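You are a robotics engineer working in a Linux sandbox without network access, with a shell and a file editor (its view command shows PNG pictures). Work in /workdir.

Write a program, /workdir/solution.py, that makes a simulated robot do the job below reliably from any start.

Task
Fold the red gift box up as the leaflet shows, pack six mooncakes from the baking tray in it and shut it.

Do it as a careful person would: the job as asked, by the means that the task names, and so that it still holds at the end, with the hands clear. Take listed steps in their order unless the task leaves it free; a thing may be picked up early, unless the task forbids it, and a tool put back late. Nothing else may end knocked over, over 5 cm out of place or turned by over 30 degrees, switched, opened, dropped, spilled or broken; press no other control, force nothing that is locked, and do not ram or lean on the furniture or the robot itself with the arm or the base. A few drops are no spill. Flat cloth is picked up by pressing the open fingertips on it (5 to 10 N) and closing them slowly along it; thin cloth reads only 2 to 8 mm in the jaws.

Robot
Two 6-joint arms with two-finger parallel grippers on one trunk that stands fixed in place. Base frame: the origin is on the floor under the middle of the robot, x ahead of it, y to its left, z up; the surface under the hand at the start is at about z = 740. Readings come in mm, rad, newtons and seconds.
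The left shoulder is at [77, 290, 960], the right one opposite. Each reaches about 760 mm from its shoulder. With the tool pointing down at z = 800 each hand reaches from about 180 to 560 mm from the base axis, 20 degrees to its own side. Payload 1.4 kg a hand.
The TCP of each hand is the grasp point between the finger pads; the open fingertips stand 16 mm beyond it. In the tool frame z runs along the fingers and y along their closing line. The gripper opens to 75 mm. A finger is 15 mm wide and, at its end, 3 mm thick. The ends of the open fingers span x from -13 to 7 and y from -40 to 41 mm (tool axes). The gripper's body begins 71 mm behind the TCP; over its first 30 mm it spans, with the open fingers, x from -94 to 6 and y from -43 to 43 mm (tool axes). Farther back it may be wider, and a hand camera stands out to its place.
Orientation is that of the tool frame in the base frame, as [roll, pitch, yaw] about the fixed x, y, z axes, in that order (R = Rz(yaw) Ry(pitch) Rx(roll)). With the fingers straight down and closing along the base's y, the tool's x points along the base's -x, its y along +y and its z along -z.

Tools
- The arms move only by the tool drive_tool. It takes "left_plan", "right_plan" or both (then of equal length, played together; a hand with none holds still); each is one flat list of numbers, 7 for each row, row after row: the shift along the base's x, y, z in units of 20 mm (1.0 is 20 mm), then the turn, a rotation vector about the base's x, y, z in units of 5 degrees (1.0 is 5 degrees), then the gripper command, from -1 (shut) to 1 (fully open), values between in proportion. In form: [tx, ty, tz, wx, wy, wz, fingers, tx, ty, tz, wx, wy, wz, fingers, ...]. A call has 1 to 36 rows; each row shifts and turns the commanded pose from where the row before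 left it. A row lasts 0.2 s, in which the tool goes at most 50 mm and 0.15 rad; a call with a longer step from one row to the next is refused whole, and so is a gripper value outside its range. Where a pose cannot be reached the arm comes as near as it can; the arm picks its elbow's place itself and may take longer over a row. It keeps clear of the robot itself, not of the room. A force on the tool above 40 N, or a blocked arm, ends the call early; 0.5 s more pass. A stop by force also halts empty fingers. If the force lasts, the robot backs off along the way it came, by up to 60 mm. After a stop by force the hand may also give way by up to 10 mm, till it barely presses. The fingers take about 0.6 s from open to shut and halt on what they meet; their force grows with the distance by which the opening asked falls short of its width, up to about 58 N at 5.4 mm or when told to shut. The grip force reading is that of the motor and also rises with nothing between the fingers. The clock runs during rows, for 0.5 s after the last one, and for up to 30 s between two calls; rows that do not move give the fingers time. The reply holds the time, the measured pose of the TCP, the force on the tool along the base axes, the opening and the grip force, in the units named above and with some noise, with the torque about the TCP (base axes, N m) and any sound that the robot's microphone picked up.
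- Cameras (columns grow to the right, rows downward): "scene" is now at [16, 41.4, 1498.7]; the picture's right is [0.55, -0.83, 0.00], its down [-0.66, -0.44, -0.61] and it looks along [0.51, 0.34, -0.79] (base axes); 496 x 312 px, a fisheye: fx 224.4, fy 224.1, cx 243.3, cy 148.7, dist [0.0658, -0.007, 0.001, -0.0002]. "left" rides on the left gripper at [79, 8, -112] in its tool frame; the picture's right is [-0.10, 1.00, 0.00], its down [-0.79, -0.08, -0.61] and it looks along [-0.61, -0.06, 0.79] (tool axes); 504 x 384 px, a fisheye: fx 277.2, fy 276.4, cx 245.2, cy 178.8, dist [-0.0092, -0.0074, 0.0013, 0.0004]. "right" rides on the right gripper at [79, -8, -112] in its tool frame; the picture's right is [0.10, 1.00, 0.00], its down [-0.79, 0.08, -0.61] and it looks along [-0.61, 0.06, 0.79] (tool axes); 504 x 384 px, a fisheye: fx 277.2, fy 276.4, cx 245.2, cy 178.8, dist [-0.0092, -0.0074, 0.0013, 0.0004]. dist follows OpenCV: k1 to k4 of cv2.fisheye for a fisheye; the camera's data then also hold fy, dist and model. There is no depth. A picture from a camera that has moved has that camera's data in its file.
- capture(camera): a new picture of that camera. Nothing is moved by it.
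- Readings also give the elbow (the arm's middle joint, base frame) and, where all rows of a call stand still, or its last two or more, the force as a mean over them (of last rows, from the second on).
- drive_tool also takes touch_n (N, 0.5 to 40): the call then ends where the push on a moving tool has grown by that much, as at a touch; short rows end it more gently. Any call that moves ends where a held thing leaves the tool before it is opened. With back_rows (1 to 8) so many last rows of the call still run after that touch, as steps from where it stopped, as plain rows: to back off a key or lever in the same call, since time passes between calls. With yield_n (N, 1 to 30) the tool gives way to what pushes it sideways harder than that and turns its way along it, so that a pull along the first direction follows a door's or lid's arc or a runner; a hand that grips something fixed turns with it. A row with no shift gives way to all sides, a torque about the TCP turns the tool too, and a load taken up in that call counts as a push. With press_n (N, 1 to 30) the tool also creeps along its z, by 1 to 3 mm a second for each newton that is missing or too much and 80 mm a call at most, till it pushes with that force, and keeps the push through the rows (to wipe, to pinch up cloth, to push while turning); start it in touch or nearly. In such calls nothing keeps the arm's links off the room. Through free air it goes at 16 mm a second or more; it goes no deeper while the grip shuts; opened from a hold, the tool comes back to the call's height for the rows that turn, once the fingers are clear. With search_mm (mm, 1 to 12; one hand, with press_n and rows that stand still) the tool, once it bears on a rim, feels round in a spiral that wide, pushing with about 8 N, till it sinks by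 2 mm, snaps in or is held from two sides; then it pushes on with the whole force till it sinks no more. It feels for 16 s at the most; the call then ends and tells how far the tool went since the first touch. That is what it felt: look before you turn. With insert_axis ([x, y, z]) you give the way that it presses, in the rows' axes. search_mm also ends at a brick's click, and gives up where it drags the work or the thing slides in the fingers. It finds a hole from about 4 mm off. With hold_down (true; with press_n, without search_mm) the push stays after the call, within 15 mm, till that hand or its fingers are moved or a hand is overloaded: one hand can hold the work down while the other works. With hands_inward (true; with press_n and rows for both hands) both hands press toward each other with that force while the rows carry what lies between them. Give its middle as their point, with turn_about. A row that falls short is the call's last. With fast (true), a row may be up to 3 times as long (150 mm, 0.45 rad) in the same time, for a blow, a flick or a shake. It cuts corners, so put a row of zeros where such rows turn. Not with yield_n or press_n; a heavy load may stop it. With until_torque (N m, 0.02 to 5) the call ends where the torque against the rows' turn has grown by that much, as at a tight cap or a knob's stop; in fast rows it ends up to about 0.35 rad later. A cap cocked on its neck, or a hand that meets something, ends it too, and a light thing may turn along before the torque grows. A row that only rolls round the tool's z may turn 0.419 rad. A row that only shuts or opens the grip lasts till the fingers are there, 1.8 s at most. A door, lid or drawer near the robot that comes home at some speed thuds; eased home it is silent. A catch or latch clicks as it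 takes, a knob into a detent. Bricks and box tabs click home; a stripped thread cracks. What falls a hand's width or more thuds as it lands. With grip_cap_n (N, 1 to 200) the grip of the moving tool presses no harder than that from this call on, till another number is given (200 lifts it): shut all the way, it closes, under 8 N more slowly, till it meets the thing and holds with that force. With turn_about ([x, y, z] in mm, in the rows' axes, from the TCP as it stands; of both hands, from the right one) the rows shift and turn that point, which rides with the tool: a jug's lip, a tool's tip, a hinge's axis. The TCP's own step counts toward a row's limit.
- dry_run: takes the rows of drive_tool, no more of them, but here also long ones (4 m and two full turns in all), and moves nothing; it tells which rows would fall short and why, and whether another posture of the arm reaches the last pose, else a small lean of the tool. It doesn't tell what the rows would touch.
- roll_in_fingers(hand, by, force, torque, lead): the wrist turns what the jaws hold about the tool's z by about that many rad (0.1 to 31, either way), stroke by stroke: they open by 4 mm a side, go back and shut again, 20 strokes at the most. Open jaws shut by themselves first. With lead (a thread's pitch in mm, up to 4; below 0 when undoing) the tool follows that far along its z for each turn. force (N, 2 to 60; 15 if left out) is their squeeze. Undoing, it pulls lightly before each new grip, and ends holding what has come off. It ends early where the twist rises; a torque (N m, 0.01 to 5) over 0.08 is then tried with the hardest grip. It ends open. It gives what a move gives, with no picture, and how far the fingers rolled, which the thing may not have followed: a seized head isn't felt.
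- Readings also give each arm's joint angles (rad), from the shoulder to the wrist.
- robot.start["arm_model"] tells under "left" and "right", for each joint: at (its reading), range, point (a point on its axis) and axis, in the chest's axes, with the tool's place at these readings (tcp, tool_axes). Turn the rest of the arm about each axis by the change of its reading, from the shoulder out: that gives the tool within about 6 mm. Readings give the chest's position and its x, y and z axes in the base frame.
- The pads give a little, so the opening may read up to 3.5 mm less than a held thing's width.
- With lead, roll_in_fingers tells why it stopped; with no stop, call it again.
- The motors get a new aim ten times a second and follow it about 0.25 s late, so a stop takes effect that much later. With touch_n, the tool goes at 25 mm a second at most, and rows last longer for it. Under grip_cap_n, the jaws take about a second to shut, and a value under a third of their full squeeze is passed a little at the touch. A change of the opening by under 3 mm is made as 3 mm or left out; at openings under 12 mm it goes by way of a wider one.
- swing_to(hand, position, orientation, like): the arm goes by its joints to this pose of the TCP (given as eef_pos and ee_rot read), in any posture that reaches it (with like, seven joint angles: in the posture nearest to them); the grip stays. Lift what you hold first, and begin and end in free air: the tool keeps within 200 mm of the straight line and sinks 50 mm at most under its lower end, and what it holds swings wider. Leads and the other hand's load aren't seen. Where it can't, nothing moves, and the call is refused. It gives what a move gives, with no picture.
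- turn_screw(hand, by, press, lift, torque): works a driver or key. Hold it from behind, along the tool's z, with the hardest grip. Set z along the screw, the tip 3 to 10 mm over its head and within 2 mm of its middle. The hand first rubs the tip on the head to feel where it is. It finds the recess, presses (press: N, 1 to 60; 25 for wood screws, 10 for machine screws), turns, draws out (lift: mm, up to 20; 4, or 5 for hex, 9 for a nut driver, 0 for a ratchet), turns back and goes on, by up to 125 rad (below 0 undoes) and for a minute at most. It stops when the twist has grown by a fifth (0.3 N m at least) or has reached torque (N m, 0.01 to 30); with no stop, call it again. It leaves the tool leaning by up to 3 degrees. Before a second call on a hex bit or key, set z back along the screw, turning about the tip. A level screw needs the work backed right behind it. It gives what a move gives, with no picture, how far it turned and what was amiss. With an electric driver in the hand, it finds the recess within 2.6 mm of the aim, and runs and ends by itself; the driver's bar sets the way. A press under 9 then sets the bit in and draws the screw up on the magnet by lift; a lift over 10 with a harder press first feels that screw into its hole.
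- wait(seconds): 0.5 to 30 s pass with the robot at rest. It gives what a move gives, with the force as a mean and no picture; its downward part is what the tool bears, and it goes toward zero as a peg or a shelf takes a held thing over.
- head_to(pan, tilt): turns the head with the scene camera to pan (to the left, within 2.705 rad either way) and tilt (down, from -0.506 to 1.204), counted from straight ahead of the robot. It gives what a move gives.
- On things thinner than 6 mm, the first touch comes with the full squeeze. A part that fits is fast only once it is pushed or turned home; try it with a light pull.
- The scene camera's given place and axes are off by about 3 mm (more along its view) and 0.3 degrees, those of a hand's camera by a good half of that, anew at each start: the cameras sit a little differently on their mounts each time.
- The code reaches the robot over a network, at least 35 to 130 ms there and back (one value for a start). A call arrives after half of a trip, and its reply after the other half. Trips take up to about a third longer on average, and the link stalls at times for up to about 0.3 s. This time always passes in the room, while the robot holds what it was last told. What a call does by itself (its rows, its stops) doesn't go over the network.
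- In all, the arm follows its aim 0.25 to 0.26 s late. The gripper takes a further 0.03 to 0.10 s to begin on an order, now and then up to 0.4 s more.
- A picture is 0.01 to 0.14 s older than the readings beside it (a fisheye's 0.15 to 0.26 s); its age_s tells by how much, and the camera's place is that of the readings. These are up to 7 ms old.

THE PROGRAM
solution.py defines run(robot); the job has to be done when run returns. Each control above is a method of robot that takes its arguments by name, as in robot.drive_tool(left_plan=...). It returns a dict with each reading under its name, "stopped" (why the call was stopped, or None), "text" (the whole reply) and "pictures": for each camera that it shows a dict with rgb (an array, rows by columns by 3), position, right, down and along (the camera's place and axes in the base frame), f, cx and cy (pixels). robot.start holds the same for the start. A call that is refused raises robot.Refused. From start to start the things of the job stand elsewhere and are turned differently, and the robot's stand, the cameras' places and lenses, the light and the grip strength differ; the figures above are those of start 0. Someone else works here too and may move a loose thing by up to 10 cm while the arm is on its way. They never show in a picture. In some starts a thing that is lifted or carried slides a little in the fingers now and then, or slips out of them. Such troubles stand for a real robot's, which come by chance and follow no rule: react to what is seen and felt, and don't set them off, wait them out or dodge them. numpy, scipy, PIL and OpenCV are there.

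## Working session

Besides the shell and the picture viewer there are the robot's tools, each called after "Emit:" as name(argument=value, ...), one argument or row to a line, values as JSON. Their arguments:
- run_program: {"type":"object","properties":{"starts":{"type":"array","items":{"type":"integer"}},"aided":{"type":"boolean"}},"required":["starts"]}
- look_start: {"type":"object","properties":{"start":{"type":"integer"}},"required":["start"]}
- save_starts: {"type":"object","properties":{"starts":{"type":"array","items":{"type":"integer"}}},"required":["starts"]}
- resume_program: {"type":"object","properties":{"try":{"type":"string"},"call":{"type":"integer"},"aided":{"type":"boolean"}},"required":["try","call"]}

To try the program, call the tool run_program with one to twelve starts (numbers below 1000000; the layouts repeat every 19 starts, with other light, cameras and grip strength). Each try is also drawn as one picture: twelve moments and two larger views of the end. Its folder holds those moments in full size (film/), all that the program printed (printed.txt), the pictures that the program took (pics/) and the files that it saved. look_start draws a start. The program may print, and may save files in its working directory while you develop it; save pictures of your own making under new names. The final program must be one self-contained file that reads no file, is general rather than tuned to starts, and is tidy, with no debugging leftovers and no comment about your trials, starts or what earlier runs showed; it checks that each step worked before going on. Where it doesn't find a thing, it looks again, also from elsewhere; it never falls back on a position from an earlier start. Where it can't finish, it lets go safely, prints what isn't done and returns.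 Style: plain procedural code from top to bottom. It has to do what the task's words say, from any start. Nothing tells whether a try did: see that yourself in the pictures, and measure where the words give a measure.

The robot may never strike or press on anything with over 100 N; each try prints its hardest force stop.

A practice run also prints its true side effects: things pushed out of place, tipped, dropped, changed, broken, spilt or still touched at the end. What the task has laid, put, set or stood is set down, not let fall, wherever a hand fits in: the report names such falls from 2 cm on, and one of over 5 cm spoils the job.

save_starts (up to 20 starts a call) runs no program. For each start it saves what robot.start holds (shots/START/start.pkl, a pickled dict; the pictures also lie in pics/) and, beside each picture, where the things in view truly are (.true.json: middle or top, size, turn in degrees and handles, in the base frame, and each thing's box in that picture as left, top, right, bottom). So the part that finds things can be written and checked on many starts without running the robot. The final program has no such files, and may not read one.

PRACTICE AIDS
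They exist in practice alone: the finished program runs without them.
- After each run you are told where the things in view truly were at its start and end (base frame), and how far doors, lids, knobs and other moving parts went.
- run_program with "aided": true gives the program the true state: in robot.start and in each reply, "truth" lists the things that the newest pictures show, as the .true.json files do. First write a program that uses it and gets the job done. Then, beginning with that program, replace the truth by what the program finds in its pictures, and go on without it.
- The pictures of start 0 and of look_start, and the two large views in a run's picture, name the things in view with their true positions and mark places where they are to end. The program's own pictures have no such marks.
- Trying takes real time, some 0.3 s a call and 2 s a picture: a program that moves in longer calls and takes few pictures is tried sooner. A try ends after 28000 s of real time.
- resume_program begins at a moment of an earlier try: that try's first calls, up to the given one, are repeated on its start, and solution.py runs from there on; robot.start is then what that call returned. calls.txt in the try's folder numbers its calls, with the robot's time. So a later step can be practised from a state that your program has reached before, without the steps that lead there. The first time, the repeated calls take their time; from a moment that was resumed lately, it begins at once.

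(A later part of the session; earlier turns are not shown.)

```bash
cd /workdir/src; sed -n '/^def misfit/,/^def recognise/p' p4_vision.py; sed -n '/^def fit_box/,/^def finger_rims/p' p4_vision.py; tail -12 ../runs/109_start62/log.txt | cut -c1-200
```

```text
def misfit(view, shape):
    """How much tells against the box having this pose and these creases, in square mm: card where there is none,
    red where no card is, and tan lines that are missing."""
    panels = placed_panels(shape[BOX], shape[BENDS])
    card = box_silhouette(view, panels)
    *_, pixels, _, line = edge_points(view, panels, card)
    card = cv2.blur(25 * card, (5, 5))[::2, ::2]
    wrong = np.count_nonzero(np.where(card == 25, ~view.warm, (card == 0) & view.red) & ~view.hidden)
    lines = np.where(at_pixels(view.near_line.view(np.uint8), pixels[line]), -1, 1).sum()
    return wrong * (np.linalg.norm(view.given[:3, 3] - view.subject) / view.focal[0]) ** 2 + 25 * lines


def suppose(view, belief, changes):
    """What becomes of a belief with these guesses put in and the box fitted anew, and how well it suits the picture."""
    S.mean, S.cov = belief.mean.copy(), belief.cov.copy()
    expect(changes, 8)
    fit = fit_box(view)
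    if fit:
        accept(fit)
    view.pose = camera_pose(view, S.mean)
    return SimpleNamespace(mean=S.mean, cov=S.cov, misfit=misfit(view, S.mean) + (15 * fit.surprise if fit else 0),
                           agreement=fit.agree.mean() if fit else 0, fit=fit)


def sightings(fit, panels):
    """For the edge samples of these panels, whether each was found where the fit has it."""
    return fit.agree[np.isin(fit.panel, [list(PANELS).index(name) for name in panels])]


def rim_points(panels):
    return on_panels(panels[EDGE_PANEL], np.c_[EDGE_PLACE, np.zeros(len(EDGE_PLACE))])


def other_angles(view, fit):
    """For panels whose edges are not where they are believed, the two best changes of a single crease."""
    astray = [name for name in CREASES if 3 * np.count_nonzero(~sightings(fit, [name])) > max(len(sightings(fit, [name])), 8)]
    now, options = bends(), []
    for name in {*astray, *(PANELS[name].parent for name in astray)} & S.worked - {"floor", "top"}:
        shapes = {angle: shape_with({name: angle}) for angle in range(-45 if "ear" in name else 0, 121, 5) if not locked(name)}
        options += sorted((misfit(view, shape) + 2 * abs(angle - now[name]), name, angle) for angle, shape in shapes.items()
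                          if rim_points(placed_panels(shape[BOX], shape[BENDS]))[:, 2].min() > TABLE - 8)[:1]
    return [{name: angle} for _, name, angle in sorted(options) if abs(angle - now[name]) > 2][:2]


def to_be_seen(changes):
    """Note for changed creases how many of their edge samples must yet be seen."""
    hidden = DOUBLE_WALL if bends()["front"] > 78 else ()
    S.unseen.update({name: 8 for name in CREASES if name in changes and PANELS[name].parent not in changes and name not in hidden})


FRONT_SPRUNG = [{"front": 52, "top": top, "inner": inner} for top, inner in ((0, 0), (54, 5), (54, 28), (54, 60))]


def recognise(view):
def fit_box(view):
    """Fit camera pose, box pose and creases to the box's outline in a picture, starting from the belief."""
    view.pose = start = camera_pose(view, S.mean)
    link = np.zeros((26, 110))
    link[6:, :20] = np.eye(20)
    for i in np.arange(110)[HEAD if view.name == "scene" else ARMS[view.name]]:
        link[:6, i] = difference(camera_pose(view, S.mean + 0.1 * np.eye(110)[i]), start) / 0.1
    prior = link @ S.cov @ link.T + 1e-6 * np.eye(26)
    firm, spread, y = np.linalg.inv(prior), prior, np.zeros(26)

    def place(y):
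        view.pose = nudged(start, y[:6])
        return placed_panels(S.mean[BOX] + y[6:12], S.mean[BENDS] + y[12:])
    for shrink in (1, 0.7, 0.5, 0.35, 0.2, 0.1, 0, 0):
        panel, local, pixels, normals, line = edge_points(view, place(y))
        if len(panel) < 12:
            view.pose = start
            return None
        jac = np.empty((len(panel), 26))
        for i in range(26):
            moved = project(view, on_panels(place(y + 0.05 * np.eye(26)[i])[panel], local))
            jac[:, i] = ((moved - pixels) * normals).sum(1) / 0.05
        unsure = np.sqrt(np.einsum("ni,ij,nj->n", jac, spread + shrink ** 2 * prior, jac))
        reach = np.clip(2.5 * unsure, 2.5, 40)
        offset, found = np.where(line, find_lines(view, pixels, normals, reach), find_edges(view, pixels, normals, reach))
        step = np.zeros(26)
        for scale in (1, 0.5, 0.25, 0.15):
            weight = found / (1 + ((offset - jac @ step) / np.maximum(scale * reach, 0.5)) ** 2) ** 2
            information = (jac.T * weight) @ jac
            spread = np.linalg.inv(firm + information)
            step = spread @ (jac.T @ (weight * offset) - firm @ y)
        y = y + step
    place(y)
    agree = (found > 0) & (np.abs(offset - jac @ step) < 1.2 + 0.6 * line)
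    return SimpleNamespace(y=y, gain=S.cov @ link.T @ firm, shrink=prior - spread, agree=agree, panel=panel,
                           pixels=pixels, line=line, surprise=y @ firm @ y)


def accept(fit):
    S.mean = S.mean + fit.gain @ fit.y
    S.cov = S.cov - fit.gain @ fit.shrink @ fit.gain.T
    S.cov = (S.cov + S.cov.T) / 2


def finger_rims(gap):
#671 t=1453 r tip [-81.5  -1.2  57.6] e [-6.  -5.8  4.2] [90, 90, 92] F [-1.3 -2.5 10.5] gap 74.8 0.0  | box=[375 145 741  36   0] flap=14 back=90 rbe=90 rfe=90 lid=88 
#672 t=1454 r tip [-80.9  -1.2  58. ] e [-5.4 -5.8  4.6] [90, 90, 92] F [-5.4 -2.4 11.8] gap 74.7 0.0  | box=[375 145 741  36   0] flap=12 back=90 rbe=90 rfe=90 lid=88 
wait box=[375 145 741  36   0] flap=11 back=90 rbe=90 rfe=90 lid=88
#674 t=1459 r tip [-76.5   2.1  59. ] e [-1.  -2.5  5.6] [90, 90, 92] F [-1.4 -0.4  2.2] gap 75.0 0.2  | box=[375 145 741  36   0] flap=25 back=90 rbe=90 rfe=90 lid=87 
#675 t=1461 r tip [-78.3 -27.4  91.5] e [-0.1  0.1 -0.2] [90, 90, 92] F [-0.9  1.  -1.8] gap 75.0 0.0  | box=[375 145 741  36   0] back=90 flap=25 rbe=90 rfe=90 lid=72 
#676 t=1464 l tip [111.1 -32.3  74.3] e [-1.7  1.5 -3.6] [] F [-0.7  0.  -1.9] gap 0.0 41.0  | box=[375 145 741  36   0] flap=25 back=90 rfe=90 rbe=90 lid=72 
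#677 t=1470 r tip [-335.2 -331.   243.4] e [ 0.  -2.7 -0.1] [] F [ 3.  -1.8  1.2] gap 75.0 0.1  | box=[375 145 741  36   0] lid=51 back=49 rbe=86 flap=25 
#678 t=1473 l tip [ 77.4 274.6 245.8] e [ 1.5 -0.8  0.6] [] F [ 2.2 -1.   0.3] gap 74.9 0.1  | box=[375 145 741  36   0] flap=25 lid=51 back=52 
   alt 21308 0.8 -> 7311 0.99 {'back': 50, 'lid': 50, 'flap': 60}
#679 look scene n=410 ok=0.99 chi=1 mis=7293 box [377.1 142.6  36.1] err [ 2.1 -2.4  0.1] OFF top=90/81 flap=59/25 |  flap=25 lid=51 back=52
peek box=[375 145 741  36   0]
FINISHED
```

View /workdir/runs/109_start62/v679_scene.jpg

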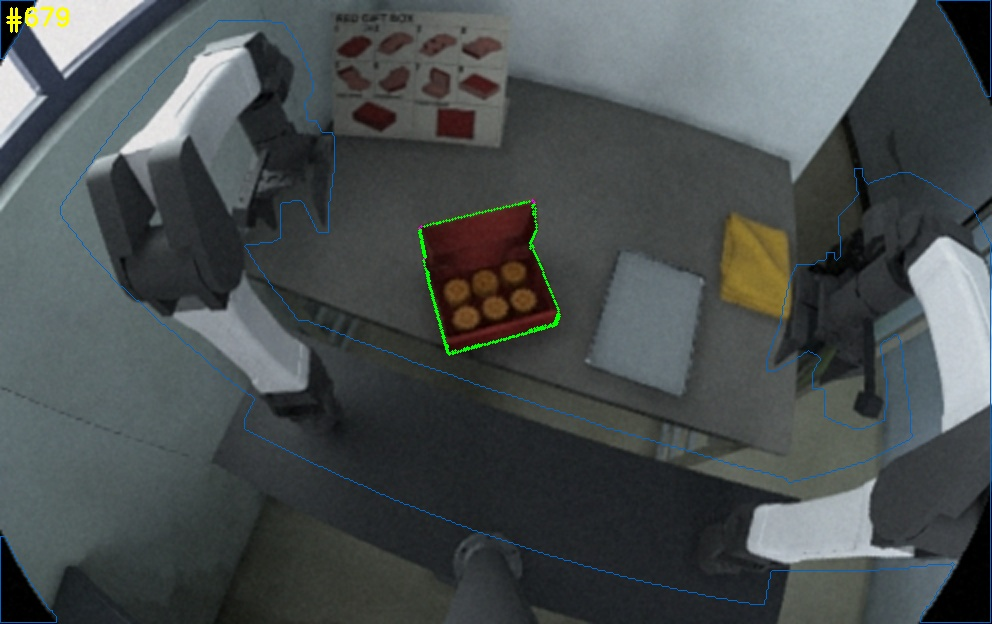

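```bash
cd /workdir/src; wc -l *.py; cat p6_strokes.py
```

```text
    96 dev.py
   246 p1_base.py
   144 p2_belief.py
   158 p3_move.py
   463 p4_vision.py
   296 p5_plan.py
   561 p6_strokes.py
   416 p7_steps.py
   264 p8_top.py
  2644 total

# ---------------------------------------------------------------- strokes

RESTS = {"left": pose(turn(Z, 25) @ DOWN, (280, 410, 1000)), "right": pose(turn(Z, -5) @ DOWN, (300, -320, 1000))}
SIDES = {"left": 1, "right": -1}
STIFFNESS = 1.1      # N mm that it takes to fold 1 mm of crease
CREASE_LENGTHS = {"side": 147, "ear": 46, "front": 203, "top": 198, "inner": 198, "back": 203, "lid": 194, "flap": 184, "wing": 131}


def moment(crease):
    return STIFFNESS * CREASE_LENGTHS[crease.split()[-1]]


def pointing(along, closing):
    """The tool's orientation with its fingers along one direction, closing as nearly as can be along another."""
    z = unit(along)
    x = unit(np.cross(closing, z))
    return np.column_stack([x, np.cross(z, x), z])


def on_box(rot, point, place, gap, push=(0, 0, 0), **more):
    """A waypoint given in the box frame: this point of the tool is to be at that place.  rot may be an array of them."""
    box, tool = box_pose(), np.tile(np.eye(4), (*rot.shape[:-2], 1, 1))
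    tool[..., :3, :3], tool[..., :3, 3] = rot, place - rot @ point
    return step_to(box @ tool, gap, np.array(push, float) @ box[:3, :3].T, **more)


def backed_off(point, by, speed=140):
    """A waypoint in free air, shifted from another."""
    return step_to(shifted(point.tool, by), point.gap, speed=speed, angles=point.angles)


def lowest_corner(rot, y):
    """The point of a fingertip's edge, this far from the tool's middle, that is nearest to the table."""
    return np.array([-6 * np.clip(8 * rot[2, 0], -1, 1), y, TIP])


def panel_at(panel, angles):
    return panel_poses({**bends(), **angles})[panel]


def lever(crease, angles, place):
    """How a place of the box moves as a crease bends, in mm for each rad."""
    frame = panel_at(crease, angles)
    return np.cross(frame[:3, :3] @ PANELS[crease].axis, place - carry(frame, PANELS[crease].pivot))


def hold_path(spot, rot, force, brace, flattened):
    """Press a panel onto the table with the shut fingers, which may flatten some creases."""
    def at(z, push=(0, 0, 0), **more):
        return on_box(rot, lowest_corner(rot, 0), np.r_[spot, z], 0, push, angles=flattened, **more)
    return [at(100), at(12, speed=60 if flattened else 100), at(CARD, speed=30), at(CARD, -3 * Z, speed=12),
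            at(CARD, -force * Z, speed=60), at(CARD, np.r_[brace, -force], speed=60)]


FLOOR_SPOTS = [(u, v) for u in (-42, 0, 42) for v in (-66, 0, 66)]


def holds(force, best, brace=(0, 0), spots=FLOOR_SPOTS, **flattened):
    """Ways to hold the box down, near the best spot if there is room."""
    leans = [(0, 0)] + [(lean, way) for lean in (14, 28, 40) for way in range(0, 360, 45)]
    return [(np.hypot(u - best[0], v - best[1]) / 12 + (lean / 12) ** 2,
             partial(hold_path, (u, v), turn(turn(Z, way)[0], lean) @ turn(Z, spin) @ DOWN, force, brace, flattened))
            for u, v in spots for lean, way in leans for spin in range(0, 360, 45)]


def in_wall(wall, spot):
    """The middle of an upright wall's thickness at a spot of the blank.  The front wall is double."""
    return carry(panel_at(wall, {wall: 90}), np.r_[spot, CARD / 2 + 3.5 * (wall == "front")])


def wall_grips(walls, pitches):
    """Ways to pinch one of these upright walls from above: cost, wall, spot and the tool's orientation."""
    grips = []
    for wall in walls:
        s = SIDES.get(wall.split()[0], 0)
        spots, across = ([(u, s * 118) for u in (-35, -10, 15, 35)], Y) if s else ([(-94, v) for v in (-60, -20, 20, 60)], X)
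        grips += [((pitch / 18) ** 2, wall, spot, turn(across, pitch) @ pointing(-Z, flip * across)) for spot in spots for pitch in pitches for flip in (1, -1)]
    return grips


def standing_walls():
    angles = bends()
    return [name + " side" for name in SIDES if angles[name + " side"] > 60] + ["front"] * int(angles["front"] > 78)


def clamp_path(wall, spot, rot, force):
    """Pinch a standing wall, which sets it upright, and press the box onto the table by it."""
    place = in_wall(wall, spot)

    def at(gap, back=0, push=(0, 0, 0), **more):
        return on_box(rot, (TIP + back) * Z, place, gap, push, **more)
    return [at(50, 85), at(50, speed=70, then=pinch), at(0), at(0, 0, -force * Z, speed=60, angles={wall: 90})]


def clamps(force):
    """Ways to hold the box by a wall; best by one that leans outward."""
    return [(cost + np.clip(bends()[wall] - 74, 0, 10), partial(clamp_path, wall, spot, rot, force))
            for cost, wall, spot, rot in wall_grips(standing_walls(), range(-36, 37, 12))]


def lift_path(u, rot):
    """Start the left side's crease: the pad of one finger slides along the table against the blank's right rim and
    takes it up by friction, so that the blank tilts about the crease."""
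    gap, grip, top, rest, down, hinge = 34, 7, 40, 10, -6 * Z, PANELS["left side"]
    pad, rim = lowest_corner(rot, -np.sign(rot[1, 1]) * gap / 2), np.array([u, -151.2, 0])
    pull = 1.8 * moment("left side") / (hinge.pivot - rim)[1]

    def at(place, push=(0, 0, 0), along=0, **more):
        return on_box(turn(X, -along) @ rot, pad, place, gap, push, **more)

    def raised(angle, share):
        bend = about(hinge.pivot, X, -angle)
        push = bend[:3, :3] @ (0, grip, share * pull)
        return at(carry(bend, rim), push, 0.85 * max(angle - 8, 0), speed=40 + 1.5 * angle, angles=tipped("left side", angle))
    outside = rim - 6 * Y
    path = [at(outside + 70 * Z), at(outside + 9 * Z, speed=100), at(outside - Z, speed=25),
            at(outside, down, speed=40, then=partial(rests_on, level=0)),
            at(rim, down + 3 * Y, speed=25), at(rim, down + (grip + 1) * Y, speed=40)]
    path += [raised(angle, min(angle / 10, 1)) for angle in (0, 3, 8, 16, 24, 32, top)]
    path[-1].then = partial(keep_still, seconds=1)
    path += [raised(angle, 0) for angle in np.linspace(top, rest, 4)[1:]]
    loose = backed_off(path[-1], -14 * box_pose()[:3, 1], 40)
    return path + [loose, backed_off(loose, 60 * Z)]


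def tipped(crease, angle, raised=0):
    """What changes when the box tips up about a crease whose panel stays on the table."""
    hinge = PANELS[crease]
    middle = carry(box_pose() @ about(hinge.pivot, hinge.axis, -angle), np.zeros(3)) + raised * Z
    return {crease: angle, **dict(zip(("roll", "pitch", "x", "y", "z"), (*(-angle * hinge.axis[:2]), *middle)))}


def tilt_path(crease, wall, spot, rot, top, held=False):
    """Start a crease with the table's help: pinch a side wall hard and tip the box up about the crease.  If the
    crease's panel is held down, the hand need not make the whole turn."""
    hinge, place, rest = PANELS[crease], in_wall(wall, spot), 11 * held

    def at(angle, gap, back=0, **more):
        bend, raised = about(hinge.pivot, hinge.axis, -angle), 0 if held else min(angle / 4, 5)
        changes, leaning = {**tipped(crease, angle, raised), wall: 90}, turn(hinge.axis, -angle * (0.7 if held else 1))
        return on_box(leaning @ rot, (TIP + back) * Z, carry(bend, place) + raised * Z, gap, angles=changes, **more)
    path = [at(0, 44, 90), at(0, 44, speed=70, then=pinch)]
    path += [at(angle, 0, speed=70) for angle in np.linspace(0, top, 6)[1:]]
    path[-1].then = partial(keep_still, seconds=3)
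    path += [at(angle, 0, speed=70) for angle in np.linspace(top, rest, 5)[1:]]
    path += [at(rest, 44), at(rest, 44, 75)]
    path[-1].angles = {crease: 0.55 * (top - 20)}
    return path


def contact(crease, panel, angles, rim, inward, rot, overlap, finger=0, face=1):
    """Where a fingertip must be to bear on a panel's outer face (inner: face -1), reaching over a place of its rim, and the
    force that bends the crease from there.  A finger that stands steeper than the panel bears on the rim with its flank."""
    def part(vectors, direction, least):
        return np.maximum(vectors @ direction, least)[..., None]
    frame = panel_at(panel, angles)
    edge, normal, across, along = carry(frame, np.r_[rim, 0]), face * frame[:3, 2], frame[:3, :3] @ inward, rot[..., 2]
    steep = part(along, -normal, 0)
    way = np.where(steep, along, across)
    tip = edge + way * np.minimum(overlap / np.hypot(steep, part(way, across, 0.4)), (edge[2] - 1.5) / part(way, -Z, 0.01))
    press = unit(normal * part(along, across, 0.05) + across * steep)
    used = FINGER * finger >= abs(finger) if finger else FINGER != 0
    points = (HAND_CENTRES[used] - TIP * Z) @ np.swapaxes(rot, -1, -2) + (tip - edge)[..., None, :]
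    depths = [(points @ d + HAND_RADII[used]) / part(press, d, 0.01) for d in (normal, across)]
    tip = tip - press * np.minimum(*depths).max(-1, keepdims=True)
    push = unit(press + 0.35 * normal)
    arm = face * (lever(crease, angles, np.where(steep, edge, tip)) * push).sum(-1, keepdims=True)
    return tip, push * np.minimum(moment(crease) / np.maximum(arm, 1), 9)


def overhang(rot, normal):
    """By how much the shut fingers, 29 mm up, stand out beyond their tips in a direction."""
    reach = (normal @ rot) @ HAND_CENTRES.T + HAND_RADII
    return reach[..., HAND_CENTRES[:, 2] == -13].max(-1) - reach[..., HAND_CENTRES[:, 2] == 15].max(-1)


def sweep_path(crease, rim, inward, pushes, by_tip, fixed, rots):
    """Fold a crease by pushing its panel with the shut fingers, then let it spring back.  Each push is given by how far
    the fingers reach over the rim, early and late, the angles that it goes to and springs back to, its number of steps, and the seconds
    that it is held.  Each waypoint has its own orientation.  by_tip asks that the fingers' flanks stay off the rim."""
    rots, start, path = iter(rots), bends()[crease], []

    def at(angle, share=1, away=0, up=0, **more):
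        rot, angles = next(rots), {**fixed, crease: angle}
        tip, push = contact(crease, crease, angles, rim, inward, rot, np.interp(angle, (15, 60), overlap))
        tip = tip - away * unit(push * (1, 1, 0.2))
        tip[..., 2] = np.maximum(tip[..., 2], 1 + 6 * abs(rot[..., 2, 0])) + up
        normal = panel_at(crease, angles)[:3, 2]
        askew = np.degrees(np.maximum(np.arccos(np.clip(unit(push) @ normal, -1, 1)), 0.85 * np.arcsin(np.clip(overhang(rot, normal) / 36, 0, 1))))
        cost = np.max(share) * (np.maximum(overhang(rot, normal) + 3, 0) / 1.8 if by_tip else askew / 10) ** 2
        return on_box(rot, TIP * Z, tip, 0, share * push, angles=angles, cost=cost, **more)
    for overlap, top, rest, steps, seconds in pushes:
        path += [at(start, 0, 13, up, speed=140) for up in (80, 45, 10) if not path]
        path += [at(start, 0, 13, speed=40, then=got_there), at(start, np.array([0.5, 0.5, 0]), speed=40)]
        path += [at(angle, speed=70, guessed=True) for angle in np.linspace(start, top, steps + 1)[1:]]
        path += [at(top, guessed=True, then=partial(keep_still, seconds=seconds))] if seconds else []
        path += [at(angle, 0, speed=90) for angle in np.linspace(top, rest, steps // 2 + 1)[1:-1]] + [at(rest, 0, 13, speed=90)]
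        start = rest
    return path + [at(start, 0, 13, up, speed=140) for up in (35, 70)]


def keep_still(hand, seconds):
    if seconds:
        act("wait", seconds=seconds)
        log('wait', tstr())  #D


LOCKED = {"front": 90, "top": 84, "inner": 96, "left side": 90, "right side": 90, "left front ear": 90, "right front ear": 90}


def lock_path(v, rot):
    """Raise the front wall and fold its top over with the leading finger, while the other comes to stand behind the
    wall.  Then roll the inner wall down over the ears and press the double wall home."""
    finger = np.sign(rot[0, 1])
    front, top, inner = start = [max(bends()[name], 0) for name in ("front", "top", "inner")]

    def at(front, top, inner, share=1, away=0, **more):
        angles, fold = {"front": front, "top": top, "inner": inner}, top + inner
        crease = "front" if front < 90 or top <= start[1] else "top"
        tip, push = contact(crease, "inner", angles, (-179, v), X, rot, np.interp(front, (25, 70), (24, 19)), finger)
        gap, upright = np.interp(fold, (15, 75), (14, 62)), np.interp(fold, (45, 75), (0, 2.5)) * X
        return on_box(rot, np.array([0, finger * gap / 2, TIP]), tip - away * unit(push), gap, share * (push + upright), angles=angles, speed=60, **more)
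    first = at(*start, 0, 14)
    path = [backed_off(first, -60 * first.tool[:3, 2]), first, at(*start, 0.4)]
    path += [at(angle, top, inner, guessed=True) for angle in np.linspace(front, 90, int(abs(90 - front) / 16) + 2)[1:]]
    path += [at(90, angle, inner, guessed=True) for angle in range(15, 76, 15) if angle > top + 5]
    path[-1].then = partial(roll_down, rot=rot)
    return path + slide_path(v, rot) + press_path(v, rot)[1:]


def relock_path(v, rot):
    """Push a half-rolled wall upright with the trailing finger, the leading one being raised over the inner wall.  Then
    level the hand and roll on."""
    def at(front, gap, lean, push=(0, 0, 0), by=(0, 0, 0), **changes):
        leaning, frame = turn(Y, -lean) @ rot, panel_at("front", {"front": front})
        pad = lowest_corner(leaning, -np.sign(rot[0, 1]) * gap / 2)
        return on_box(leaning, pad, carry(frame, (-113, v, 0)) + by, gap, frame[:3, :3] @ push, angles={"front": front, **changes}, speed=60)
    start = bends()["front"]
    path = [at(start, 75, 28, by=by) for by in ((-35, 0, 70), (-12, 0, 0))]
    path += [at(front, 75, 28, share * 8 * Z) for front, share in zip(np.linspace(start, 90, 4), (0.2, 0.6, 0.9, 1))]
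    path += [at(90, 46, 28, 8 * Z), at(90, 44, 6, (4, 0, 6), top=90, inner=15)]
    path[-1].then = partial(roll_down, rot=rot)
    return path + slide_path(v, rot) + press_path(v, rot)[1:]


def roll_down(hand, rot):
    """Press the inner wall down with the leading finger, from wherever that bears on it, harder and harder.  The other
    finger closes in to keep the wall upright.  If the inner wall lies on the ears, ease off so that it comes free."""
    def leading(gap):
        return np.array([0, np.sign(rot[0, 1]) * gap / 2, TIP])

    def press(z, gap, down):
        return go(hand, on_box(rot, leading(gap), np.array([min(u + 2, -34), v, z]), gap, (2.5, 0, -down), speed=50))

    def height():
        return tip_in_box(hand)[2]
    u, v, _ = carry(inverse(box_pose()) @ tool_pose(hand), leading(S.now[hand + "_finger_gap"]))
    for most in (13, 15, 17):
        if not any(press(45, 62, down) and height() < 49 for down in (5.5, 7.5, 9.5, 11.5)):
            return False
        if press(44, 38, 7) and any(press(36, 38, down) and height() < 34 for down in (most - 4, most - 2, most)):
            return set_opening(hand, 27)
        if not (press(45, 62, 4) and press(62, 62, 2)):
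            return False
    return False


def slide_path(v, rot):
    """Slide down astride the rolled wall, and squeeze it."""
    path = [on_box(rot, TIP * Z, np.array([-66.5, v, z]), 27, -11 * Z, speed=40, angles={**LOCKED, "inner": 60}) for z in (30, 12)]
< truncated lines 283-288 >
... that they sit deep."""
    def at(z, gap, down=0, **more):
        return on_box(rot, TIP * Z, np.array([-73, v, z]), gap, -down * Z, angles=LOCKED, **more)
    path = [at(100, 40), at(23, 26, speed=60, then=draw_tabs_in), at(68, 26, then=partial(set_opening, gap=4))]
    return path + [at(54, 4, speed=30), at(54, 4, 20, speed=50, then=partial(keep_still, seconds=0.5)), at(54, 4), at(85, 4)]


def squeeze_home(hand):
    """Squeeze the double wall, off the floor, until its two layers meet; between squeezes the fingers slide deeper."""
    goal, last = S.goal[hand], np.inf
    for more in (3, 6, 9, 9, 9):
        if tip_in_box(hand)[2] < 15:
            go(hand, step_to(shifted(goal.tool, 2 * Z), speed=60))
        squeeze(hand)
        gap = S.now[hand + "_finger_gap"]
        if gap < 10.5 or 13.5 > gap > last - 0.7:
            box_may_have_moved(5)
            learn(lambda: tip_in_box(hand)[0] + 73, 1.5)
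            return draw_tabs_in(hand)
        last = gap
        set_opening(hand, gap + 9)
        go(hand, step_to(goal.tool, push=goal.push - more * Z, speed=60))
    return False


def draw_tabs_in(hand):
    """Squeeze the double wall so that its tabs stand over their slots, then ease the grip and slide down it."""
    if S.clicks < 2:
        if not (squeeze(hand) and squeeze(hand, 13)):
            return False
        low = shifted(tool_pose(hand), (8 - tip_in_box(hand)[2]) * Z)
        if not go(hand, step_to(low, 0, -24 * Z, speed=50), step_to(low, 0, speed=60)):
            return False
    return set_opening(hand, 24)


def set_opening(hand, gap):
    S.holding.discard(hand)
    return send({hand: [(S.aim[hand], gap)] * 3}, grip_cap_n=200)


def squeeze(hand, force=200):
    """Shut the fingers with this force where the hand is."""
    shut = send({hand: [(S.aim[hand], 0)] * 7}, grip_cap_n=force)
    S.holding.add(hand)
    return shut


def pinch(hand, force=200):
    """Shut the fingers on a panel, and tell whether nothing thicker is between them."""
    return squeeze(hand, force) and S.now[hand + "_finger_gap"] < 16


def twist_path(crease, panel, spot, rot, course, hold, opening, slip=0):
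    """Pinch a panel at a spot and carry it through a course of a crease's angles, then back to where it will rest.
    rot is the tool's orientation as it would be on the flat blank.  With slip, the pinch is light, and the panel makes
    that share of its turn between the fingers."""
    grasp, rest = pose(rot, np.r_[spot, CARD / 2] - TIP * rot[:, 2]), max(0.55 * (course[-1] - 12), bends()[crease])
    axis = (box_pose() @ panel_at(crease, {}))[:3, :3] @ PANELS[crease].axis

    def at(angle, gap, back=0, **more):
        tool = nudged(box_pose() @ panel_at(panel, {crease: angle}) @ grasp, np.r_[0, 0, 0, -slip * (angle - course[0]) * axis])
        return step_to(shifted(tool, -back * tool[:3, 2]), gap, angles={crease: angle}, **more)
    path = [at(course[0], opening, 70), at(course[0], opening, speed=70, then=partial(pinch, force=9 if slip else 200))]
    path += [at(angle, 0) for angle in course[1:]]
    path[-1].then = partial(keep_still, seconds=hold)
    return path + [at(angle, 0) for angle in np.linspace(course[-1], rest, 6)[1:]] + [at(rest, 30), at(rest, 30, 60)]


def at_place(place):
    """The changes that put the box at an x, y and yaw."""
    return dict(zip(("x", "y", "yaw"), place))


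def on_the_way(target, share):
    return at_place(box_place() * (1 - share) + share * np.array(target))


def drag_path(rot, way):
    """Slide the flat blank along a way, with both open fingertips pressing on its floor.  They slip as they go."""
    start = box_pose() @ pose(rot, CARD * Z - rot @ lowest_corner(rot, 0))
    friction = 3.5 * unit(way)

    def at(share, up=0, push=(0, 0, 0), **more):
        changes = on_the_way(box_place() + way, share)
        return step_to(shifted(start, (1.4 * share - 0.2) * way + up * Z), 70, push, angles=changes, **more)
    path = [at(0, 95), at(0, 10), at(0, speed=30), at(0, 0, -3 * Z, speed=12), at(0, 0, -9 * Z, speed=60)]
    path += [at(share, 0, friction - 9 * Z, speed=60) for share in (0.25, 0.5, 0.75, 1)]
    return path + [at(1, 0, -9 * Z), at(1, speed=60), at(1, 20, speed=60), at(1, 95)]


BLANK_MIDDLE, BLANK_RADIUS = 55 * X, 145


def shoved(rim, inward, angle):
    """How the flat blank moves as a push on its rim turns it: about a point beyond its middle."""
    return about(BLANK_MIDDLE + BLANK_RADIUS ** 2 / np.cross(rim - BLANK_MIDDLE, inward)[2] * np.cross(Z, inward), Z, angle)


def shoved_place(rim, inward, angle):
    return np.r_[(box_pose() @ shoved(rim, inward, angle))[:2, 3], box_place()[2] + angle]


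def shove_path(rim, inward, rot, angle):
    """Turn the flat blank: the shut fingers slide along the table and push its cut edge."""
    def at(share, away=2, up=0, down=0, along=0, **more):
        motion = shoved(rim, inward, share * angle)
        return on_box(motion[:3, :3] @ rot, lowest_corner(rot, 0), carry(motion, rim - away * inward) + up * Z, 0,
                      along * motion[:3, :3] @ inward - down * Z, angles=at_place(shoved_place(rim, inward, share * angle)), **more)
    path = [at(0, 9, 80), at(0, 9, 9, speed=100), at(0, 9, -1, speed=25), at(0, 9, down=5, speed=40)]
    path += [at(share, down=5, along=3, speed=50) for share in np.linspace(0, 1, 5)]
    return path + [at(1, down=5), at(1, 3, speed=60), at(1, 9, 10, speed=60), at(1, 9, 80)]


def shift_path(wall, spot, rot, target):
    """Slide the box to another pose (x, y, yaw), pinching a standing wall at this spot; rot is the tool's in the wall's frame."""
    grasp = panel_at(wall, {}) @ pose(rot, np.r_[spot, CARD / 2] - TIP * rot[:, 2])

    def at(share, gap, back=0, **more):
        changes = on_the_way(target, share)
        return step_to(box_pose(shape_with(changes)[BOX]) @ grasp @ pose(place=-back * Z), gap, angles=changes, **more)
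    path = [at(0, 44, 90), at(0, 44, speed=70, then=partial(pinch, force=15))]
    return path + [at(share, 0, speed=60) for share in (0.25, 0.5, 0.75, 1)] + [at(1, 44), at(1, 44, 80)]


CAKE_GRIP = 2.0      # N that hold a cake without a dent
SLOTS, WAYSIDE = [(-26, 57), (34, 57), (-26, -57), (34, 0), (34, -57), (-26, 0)], (18, 0)


def over_cake(rot, foot, gap, up=0, **more):
    """A waypoint with the fingers round a cake that stands on this point (base frame), or so far above that."""
    tool = np.tile(np.eye(4), (*rot.shape[:-2], 1, 1))
    tool[..., :3, :3], tool[..., :3, 3] = rot, foot + (15 + up) * Z - 10 * rot[..., 2]
    return step_to(tool, gap, **more)


def cake_path(name, slot, first, second):
    """Take a cake with the first orientation and set it into a slot of the box with the second."""
    start, end = S.cakes[name], carry(box_pose(), (*slot, CARD))
    swing, way, carried = to_rotvec(second @ first.T), np.linalg.norm(end - start), partial(over_cake, gap=None, held=CAKE_WIDTH)
    path = [over_cake(first, start, 72, 75), over_cake(first, start, 66, 32, speed=80, then=settle),
            over_cake(first, start, 66, speed=50, then=take_cake), carried(first, start, up=38, speed=70)]
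    for t in np.linspace(0, 1, 7)[1:]:
        foot = start + t * (end - start)
        outside = np.max(np.abs(carry(inverse(box_pose()), foot)[:2]) - (80, 103))
        path.append(carried(from_rotvec(t * swing) @ first, foot, up=38 if outside > 35 + way / 6 else 64, speed=130))
    return path + [carried(second, end, up=60), carried(second, end, up=30, speed=60), carried(second, end, speed=35, then=release_cake),
                   over_cake(second, end, 55, 30, speed=60, held=0), over_cake(second, end, 55, 80)]


def take_cake(hand):
    """Close gently on a cake, and tell whether it is between the fingers."""
    if set_opening(hand, 54) and squeeze(hand, CAKE_GRIP) and holds_cake(hand):
        return True
    open_gently(hand, 62)
    return False


def holds_cake(hand):
    return hand in S.holding and 40 < S.now[hand + "_finger_gap"] < 52


def open_gently(hand, gap):
    """Open the fingers, keeping the limit on their force until they are open."""
    S.holding.discard(hand)
    return send({hand: [(S.aim[hand], gap)] * 5})


def release_cake(hand):
    settle(hand)
    return holds_cake(hand) and open_gently(hand, 55)


PROPPED = 67      # the lid's angle at which the back wall is propped and the flap is pushed in


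def lid_give(lid):
    """How far the lid's crease bends while the back wall is pulled upright by it.  Once it has been folded, it is softer."""
    return np.interp(lid, (0, 25), (6, 16))


def handed_over(start):
    """The lid's angle at which one hand takes it from the other."""
    return max(34, start[1] + lid_give(start[1]) + 2)


def swing_path(v, start, rots):
    """Hook the flap, or the lid itself if that stands steep, and pull the back wall upright and the lid over.
    The last two waypoints let go."""
    rots, (back, lid, flap) = iter(rots), start
    panel, rim, overlap = ("flap", (311, v), 16) if back + lid + flap < 125 else ("lid", (270, v), 28)

    def at(crease, angles, share=1, away=0, up=0, **more):
        rot, angles = next(rots), dict(zip(("back", "lid", "flap"), angles))
        tip, push = contact(crease, panel, angles, rim, -X, rot, overlap)
        cost = (np.maximum(overhang(rot, panel_at(panel, angles)[:3, 2]) + 3, 0) / (1.8 if angles["lid"] > 25 else 7)) ** 2
        return on_box(rot, TIP * Z, tip - away * unit(push * (1, 1, 0.2)) + up * Z, 0, share * push, angles=angles, cost=cost, **more)
    path = [at("back", start, 0, 14, up, speed=speed) for up, speed in ((70, 140), (35, 140), (0, 70))]
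    path += [at("back", (back + t * (90 - back), lid + lid_give(lid) * t, flap + 8 * t), t, speed=70, guessed=t > 0) for t in np.linspace(0, 1, 6)]
    path += [at("lid", (90, angle, flap + 8), speed=70, guessed=True) for angle in np.linspace(lid + lid_give(lid), handed_over(start), 3)[1:]]
    return path + [at("lid", (90, handed_over(start) + 4, flap + 8), 0, up=up) for up in (22, 50)]


def reopen_path(v, start, rots):
    """Push on the flap from within till the lid leans far back, which takes much of the set out of its crease."""
    rots, wide = iter(rots), np.array([16, 22])

    def at(back, lid, share=1, away=0, up=0, **more):
        rot, angles = next(rots), {"back": back, "lid": lid}
        tip, push = contact("lid", "flap", angles, (311, v), -X, rot, 22, face=-1)
        return on_box(rot, TIP * Z, tip - away * unit(push * (1, 1, 0.2)) + up * Z, 0, share * push, angles=angles, **more)
    path = [at(*start[:2], 0, 18, up, speed=speed) for up, speed in ((70, 140), (35, 140), (0, 70))]
    path += [at(*angles, share, speed=70) for angles, share in zip(np.linspace(start[:2], wide, 6), np.linspace(0, 1, 6))]
    path[-1].then = partial(keep_still, seconds=4)
    return path + [at(*wide + 6, 0, speed=70)] + [at(*wide + 6, 0, 18, up) for up in (0, 35, 70)]


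def tuck_path(v, rot, start):
    """Take the lid over with one finger on its top and the flap between the fingers, and lower it.  With the back wall
    propped, after the sixth waypoint, slide toward the hinge till the flap lies flat on the other finger's pad.  Lower
    the flap behind the front wall, let it go and press the lid home."""
    finger, now = np.sign(rot[0, 1]), bends()

    def at(lid, spot, lean, gap=75, flap=start[2], push=(0, 2), back=90, off=0, up=0, **more):
        angles, leaning = {"back": back, "lid": lid, "flap": flap}, turn(Y, -lean) @ rot
        frame = panel_at("lid", angles)
        return on_box(leaning, lowest_corner(leaning, finger * gap / 2) + up * Z, carry(frame, (spot, v, -off)), gap,
                      frame[:3, :3] @ (-push[0], 0, push[1]), angles=angles, **more)
    back, first = (now["back"], min(now["lid"], PROPPED - 6)) if now["back"] > 72 else (90, handed_over(start))
    path = [at(first, 243, 28, push=(0, 0), back=back, off=13, up=up, speed=speed) for up, speed in ((70, 140), (0, 70))]
    path += [at(lid, 243, lean, speed=60, guessed=True) for lid, lean in zip(np.linspace(first + back - 84, PROPPED, 4), (26, 18, 9, 0))]
    path += [at(PROPPED, spot, 0, 56, flap, (push, 2), speed=35) for spot, flap, push in ((242, 58, 1), (229, 80, 5), (218, 100, 9), (209, 113, 12))]
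    path[-1].then = flap_is_in
    path += [at(72, 209, 5, 56, 113, (10, 2), speed=50), at(77, 209, 10, 56, 113, (10, 2), speed=50, then=sink), at(79, 228, 6, 56, 98, speed=50)]
    path += [at(lid, 240, 4, 75, 92, (0, down), speed=50) for lid, down in ((80, 3), (90, 5), (90, 9))]
    path[-1].then = partial(keep_still, seconds=4)
    return path + [at(90, 240, 4, 75, 92, (0, 0), up=up, speed=60) for up in (0, 50)]


def flap_is_in(hand):
    """Push on if the hand has stuck short of the place where the flap lies flat on its finger; tell whether it is near there."""
    goal, along = S.goal[hand], unit(S.goal[hand].push)
    for more in (2, 4):
        if tip_error(hand, goal) @ along < -5:
            go(hand, step_to(goal.tool, push=goal.push + more * along, speed=35))
    return bool(-12 < tip_error(hand, goal) @ along < 20)


def sink(hand):
    """Lower the hand till it is as low as it was sent."""
    goal = S.goal[hand]
    for _ in range(3):
        high = tip_error(hand, goal)[2]
        if high > 2 and not go(hand, step_to(shifted(S.goal[hand].tool, -min(high, 10) * Z), push=goal.push, speed=40)):
            return False
    return bool(tip_error(hand, goal)[2] < 9)


def pat_path(v, rot):
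    """Press the shut lid down near its front edge."""
    def at(z, down=0, **more):
        return on_box(rot, lowest_corner(rot, 0), np.array([-55, v, z]), 0, -down * Z, angles={"back": 90, "lid": 90}, **more)

    def lid_is_down(hand):
        keep_still(hand, 3)
        return bool(tip_in_box(hand)[2] < 60)
    return [at(135), at(80), at(52, speed=30), at(52, 8, speed=40, then=lid_is_down), at(52), at(115, speed=60)]


def prop_path(v, rot, rest):
    """Stand the shut fingers firmly on the table, so that the flank of one touches the back wall's top from behind.
    An upright flank bears with its whole width, a slanted one with its straight edge."""
    rise = rot[:, 2] * 48 / rot[2, 2]
    place = np.array([94 - rise[0], v - rise[1] + 20 * rot[1, 0] * (rot[2, 0] > -0.1), 0])

    def at(back, z, push=(0, 0, 0), **more):
        return on_box(rot, lowest_corner(rot, 0), place + (back, 0, z), 0, push, angles={"back": 90, "lid": PROPPED, "flap": rest + 8}, **more)
    return [at(30, 75), at(12, 25), at(4, 10, speed=60), at(0, 4, speed=30), at(0, 0, speed=30),
            at(0, 0, -3 * Z, speed=12), at(0, 0, -22 * Z, speed=60)]


def props(v, rest):
    """Ways to prop the back wall."""
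    return [((lean / 8) ** 2 + (roll / 15) ** 2, partial(prop_path, v, turn(Y, lean) @ turn(X, -flip * roll) @ pointing(-Z, flip * X), rest))
            for lean in (0, 7, 14) for roll in (0, 10, 20, 30) for flip in (1, -1)]
```

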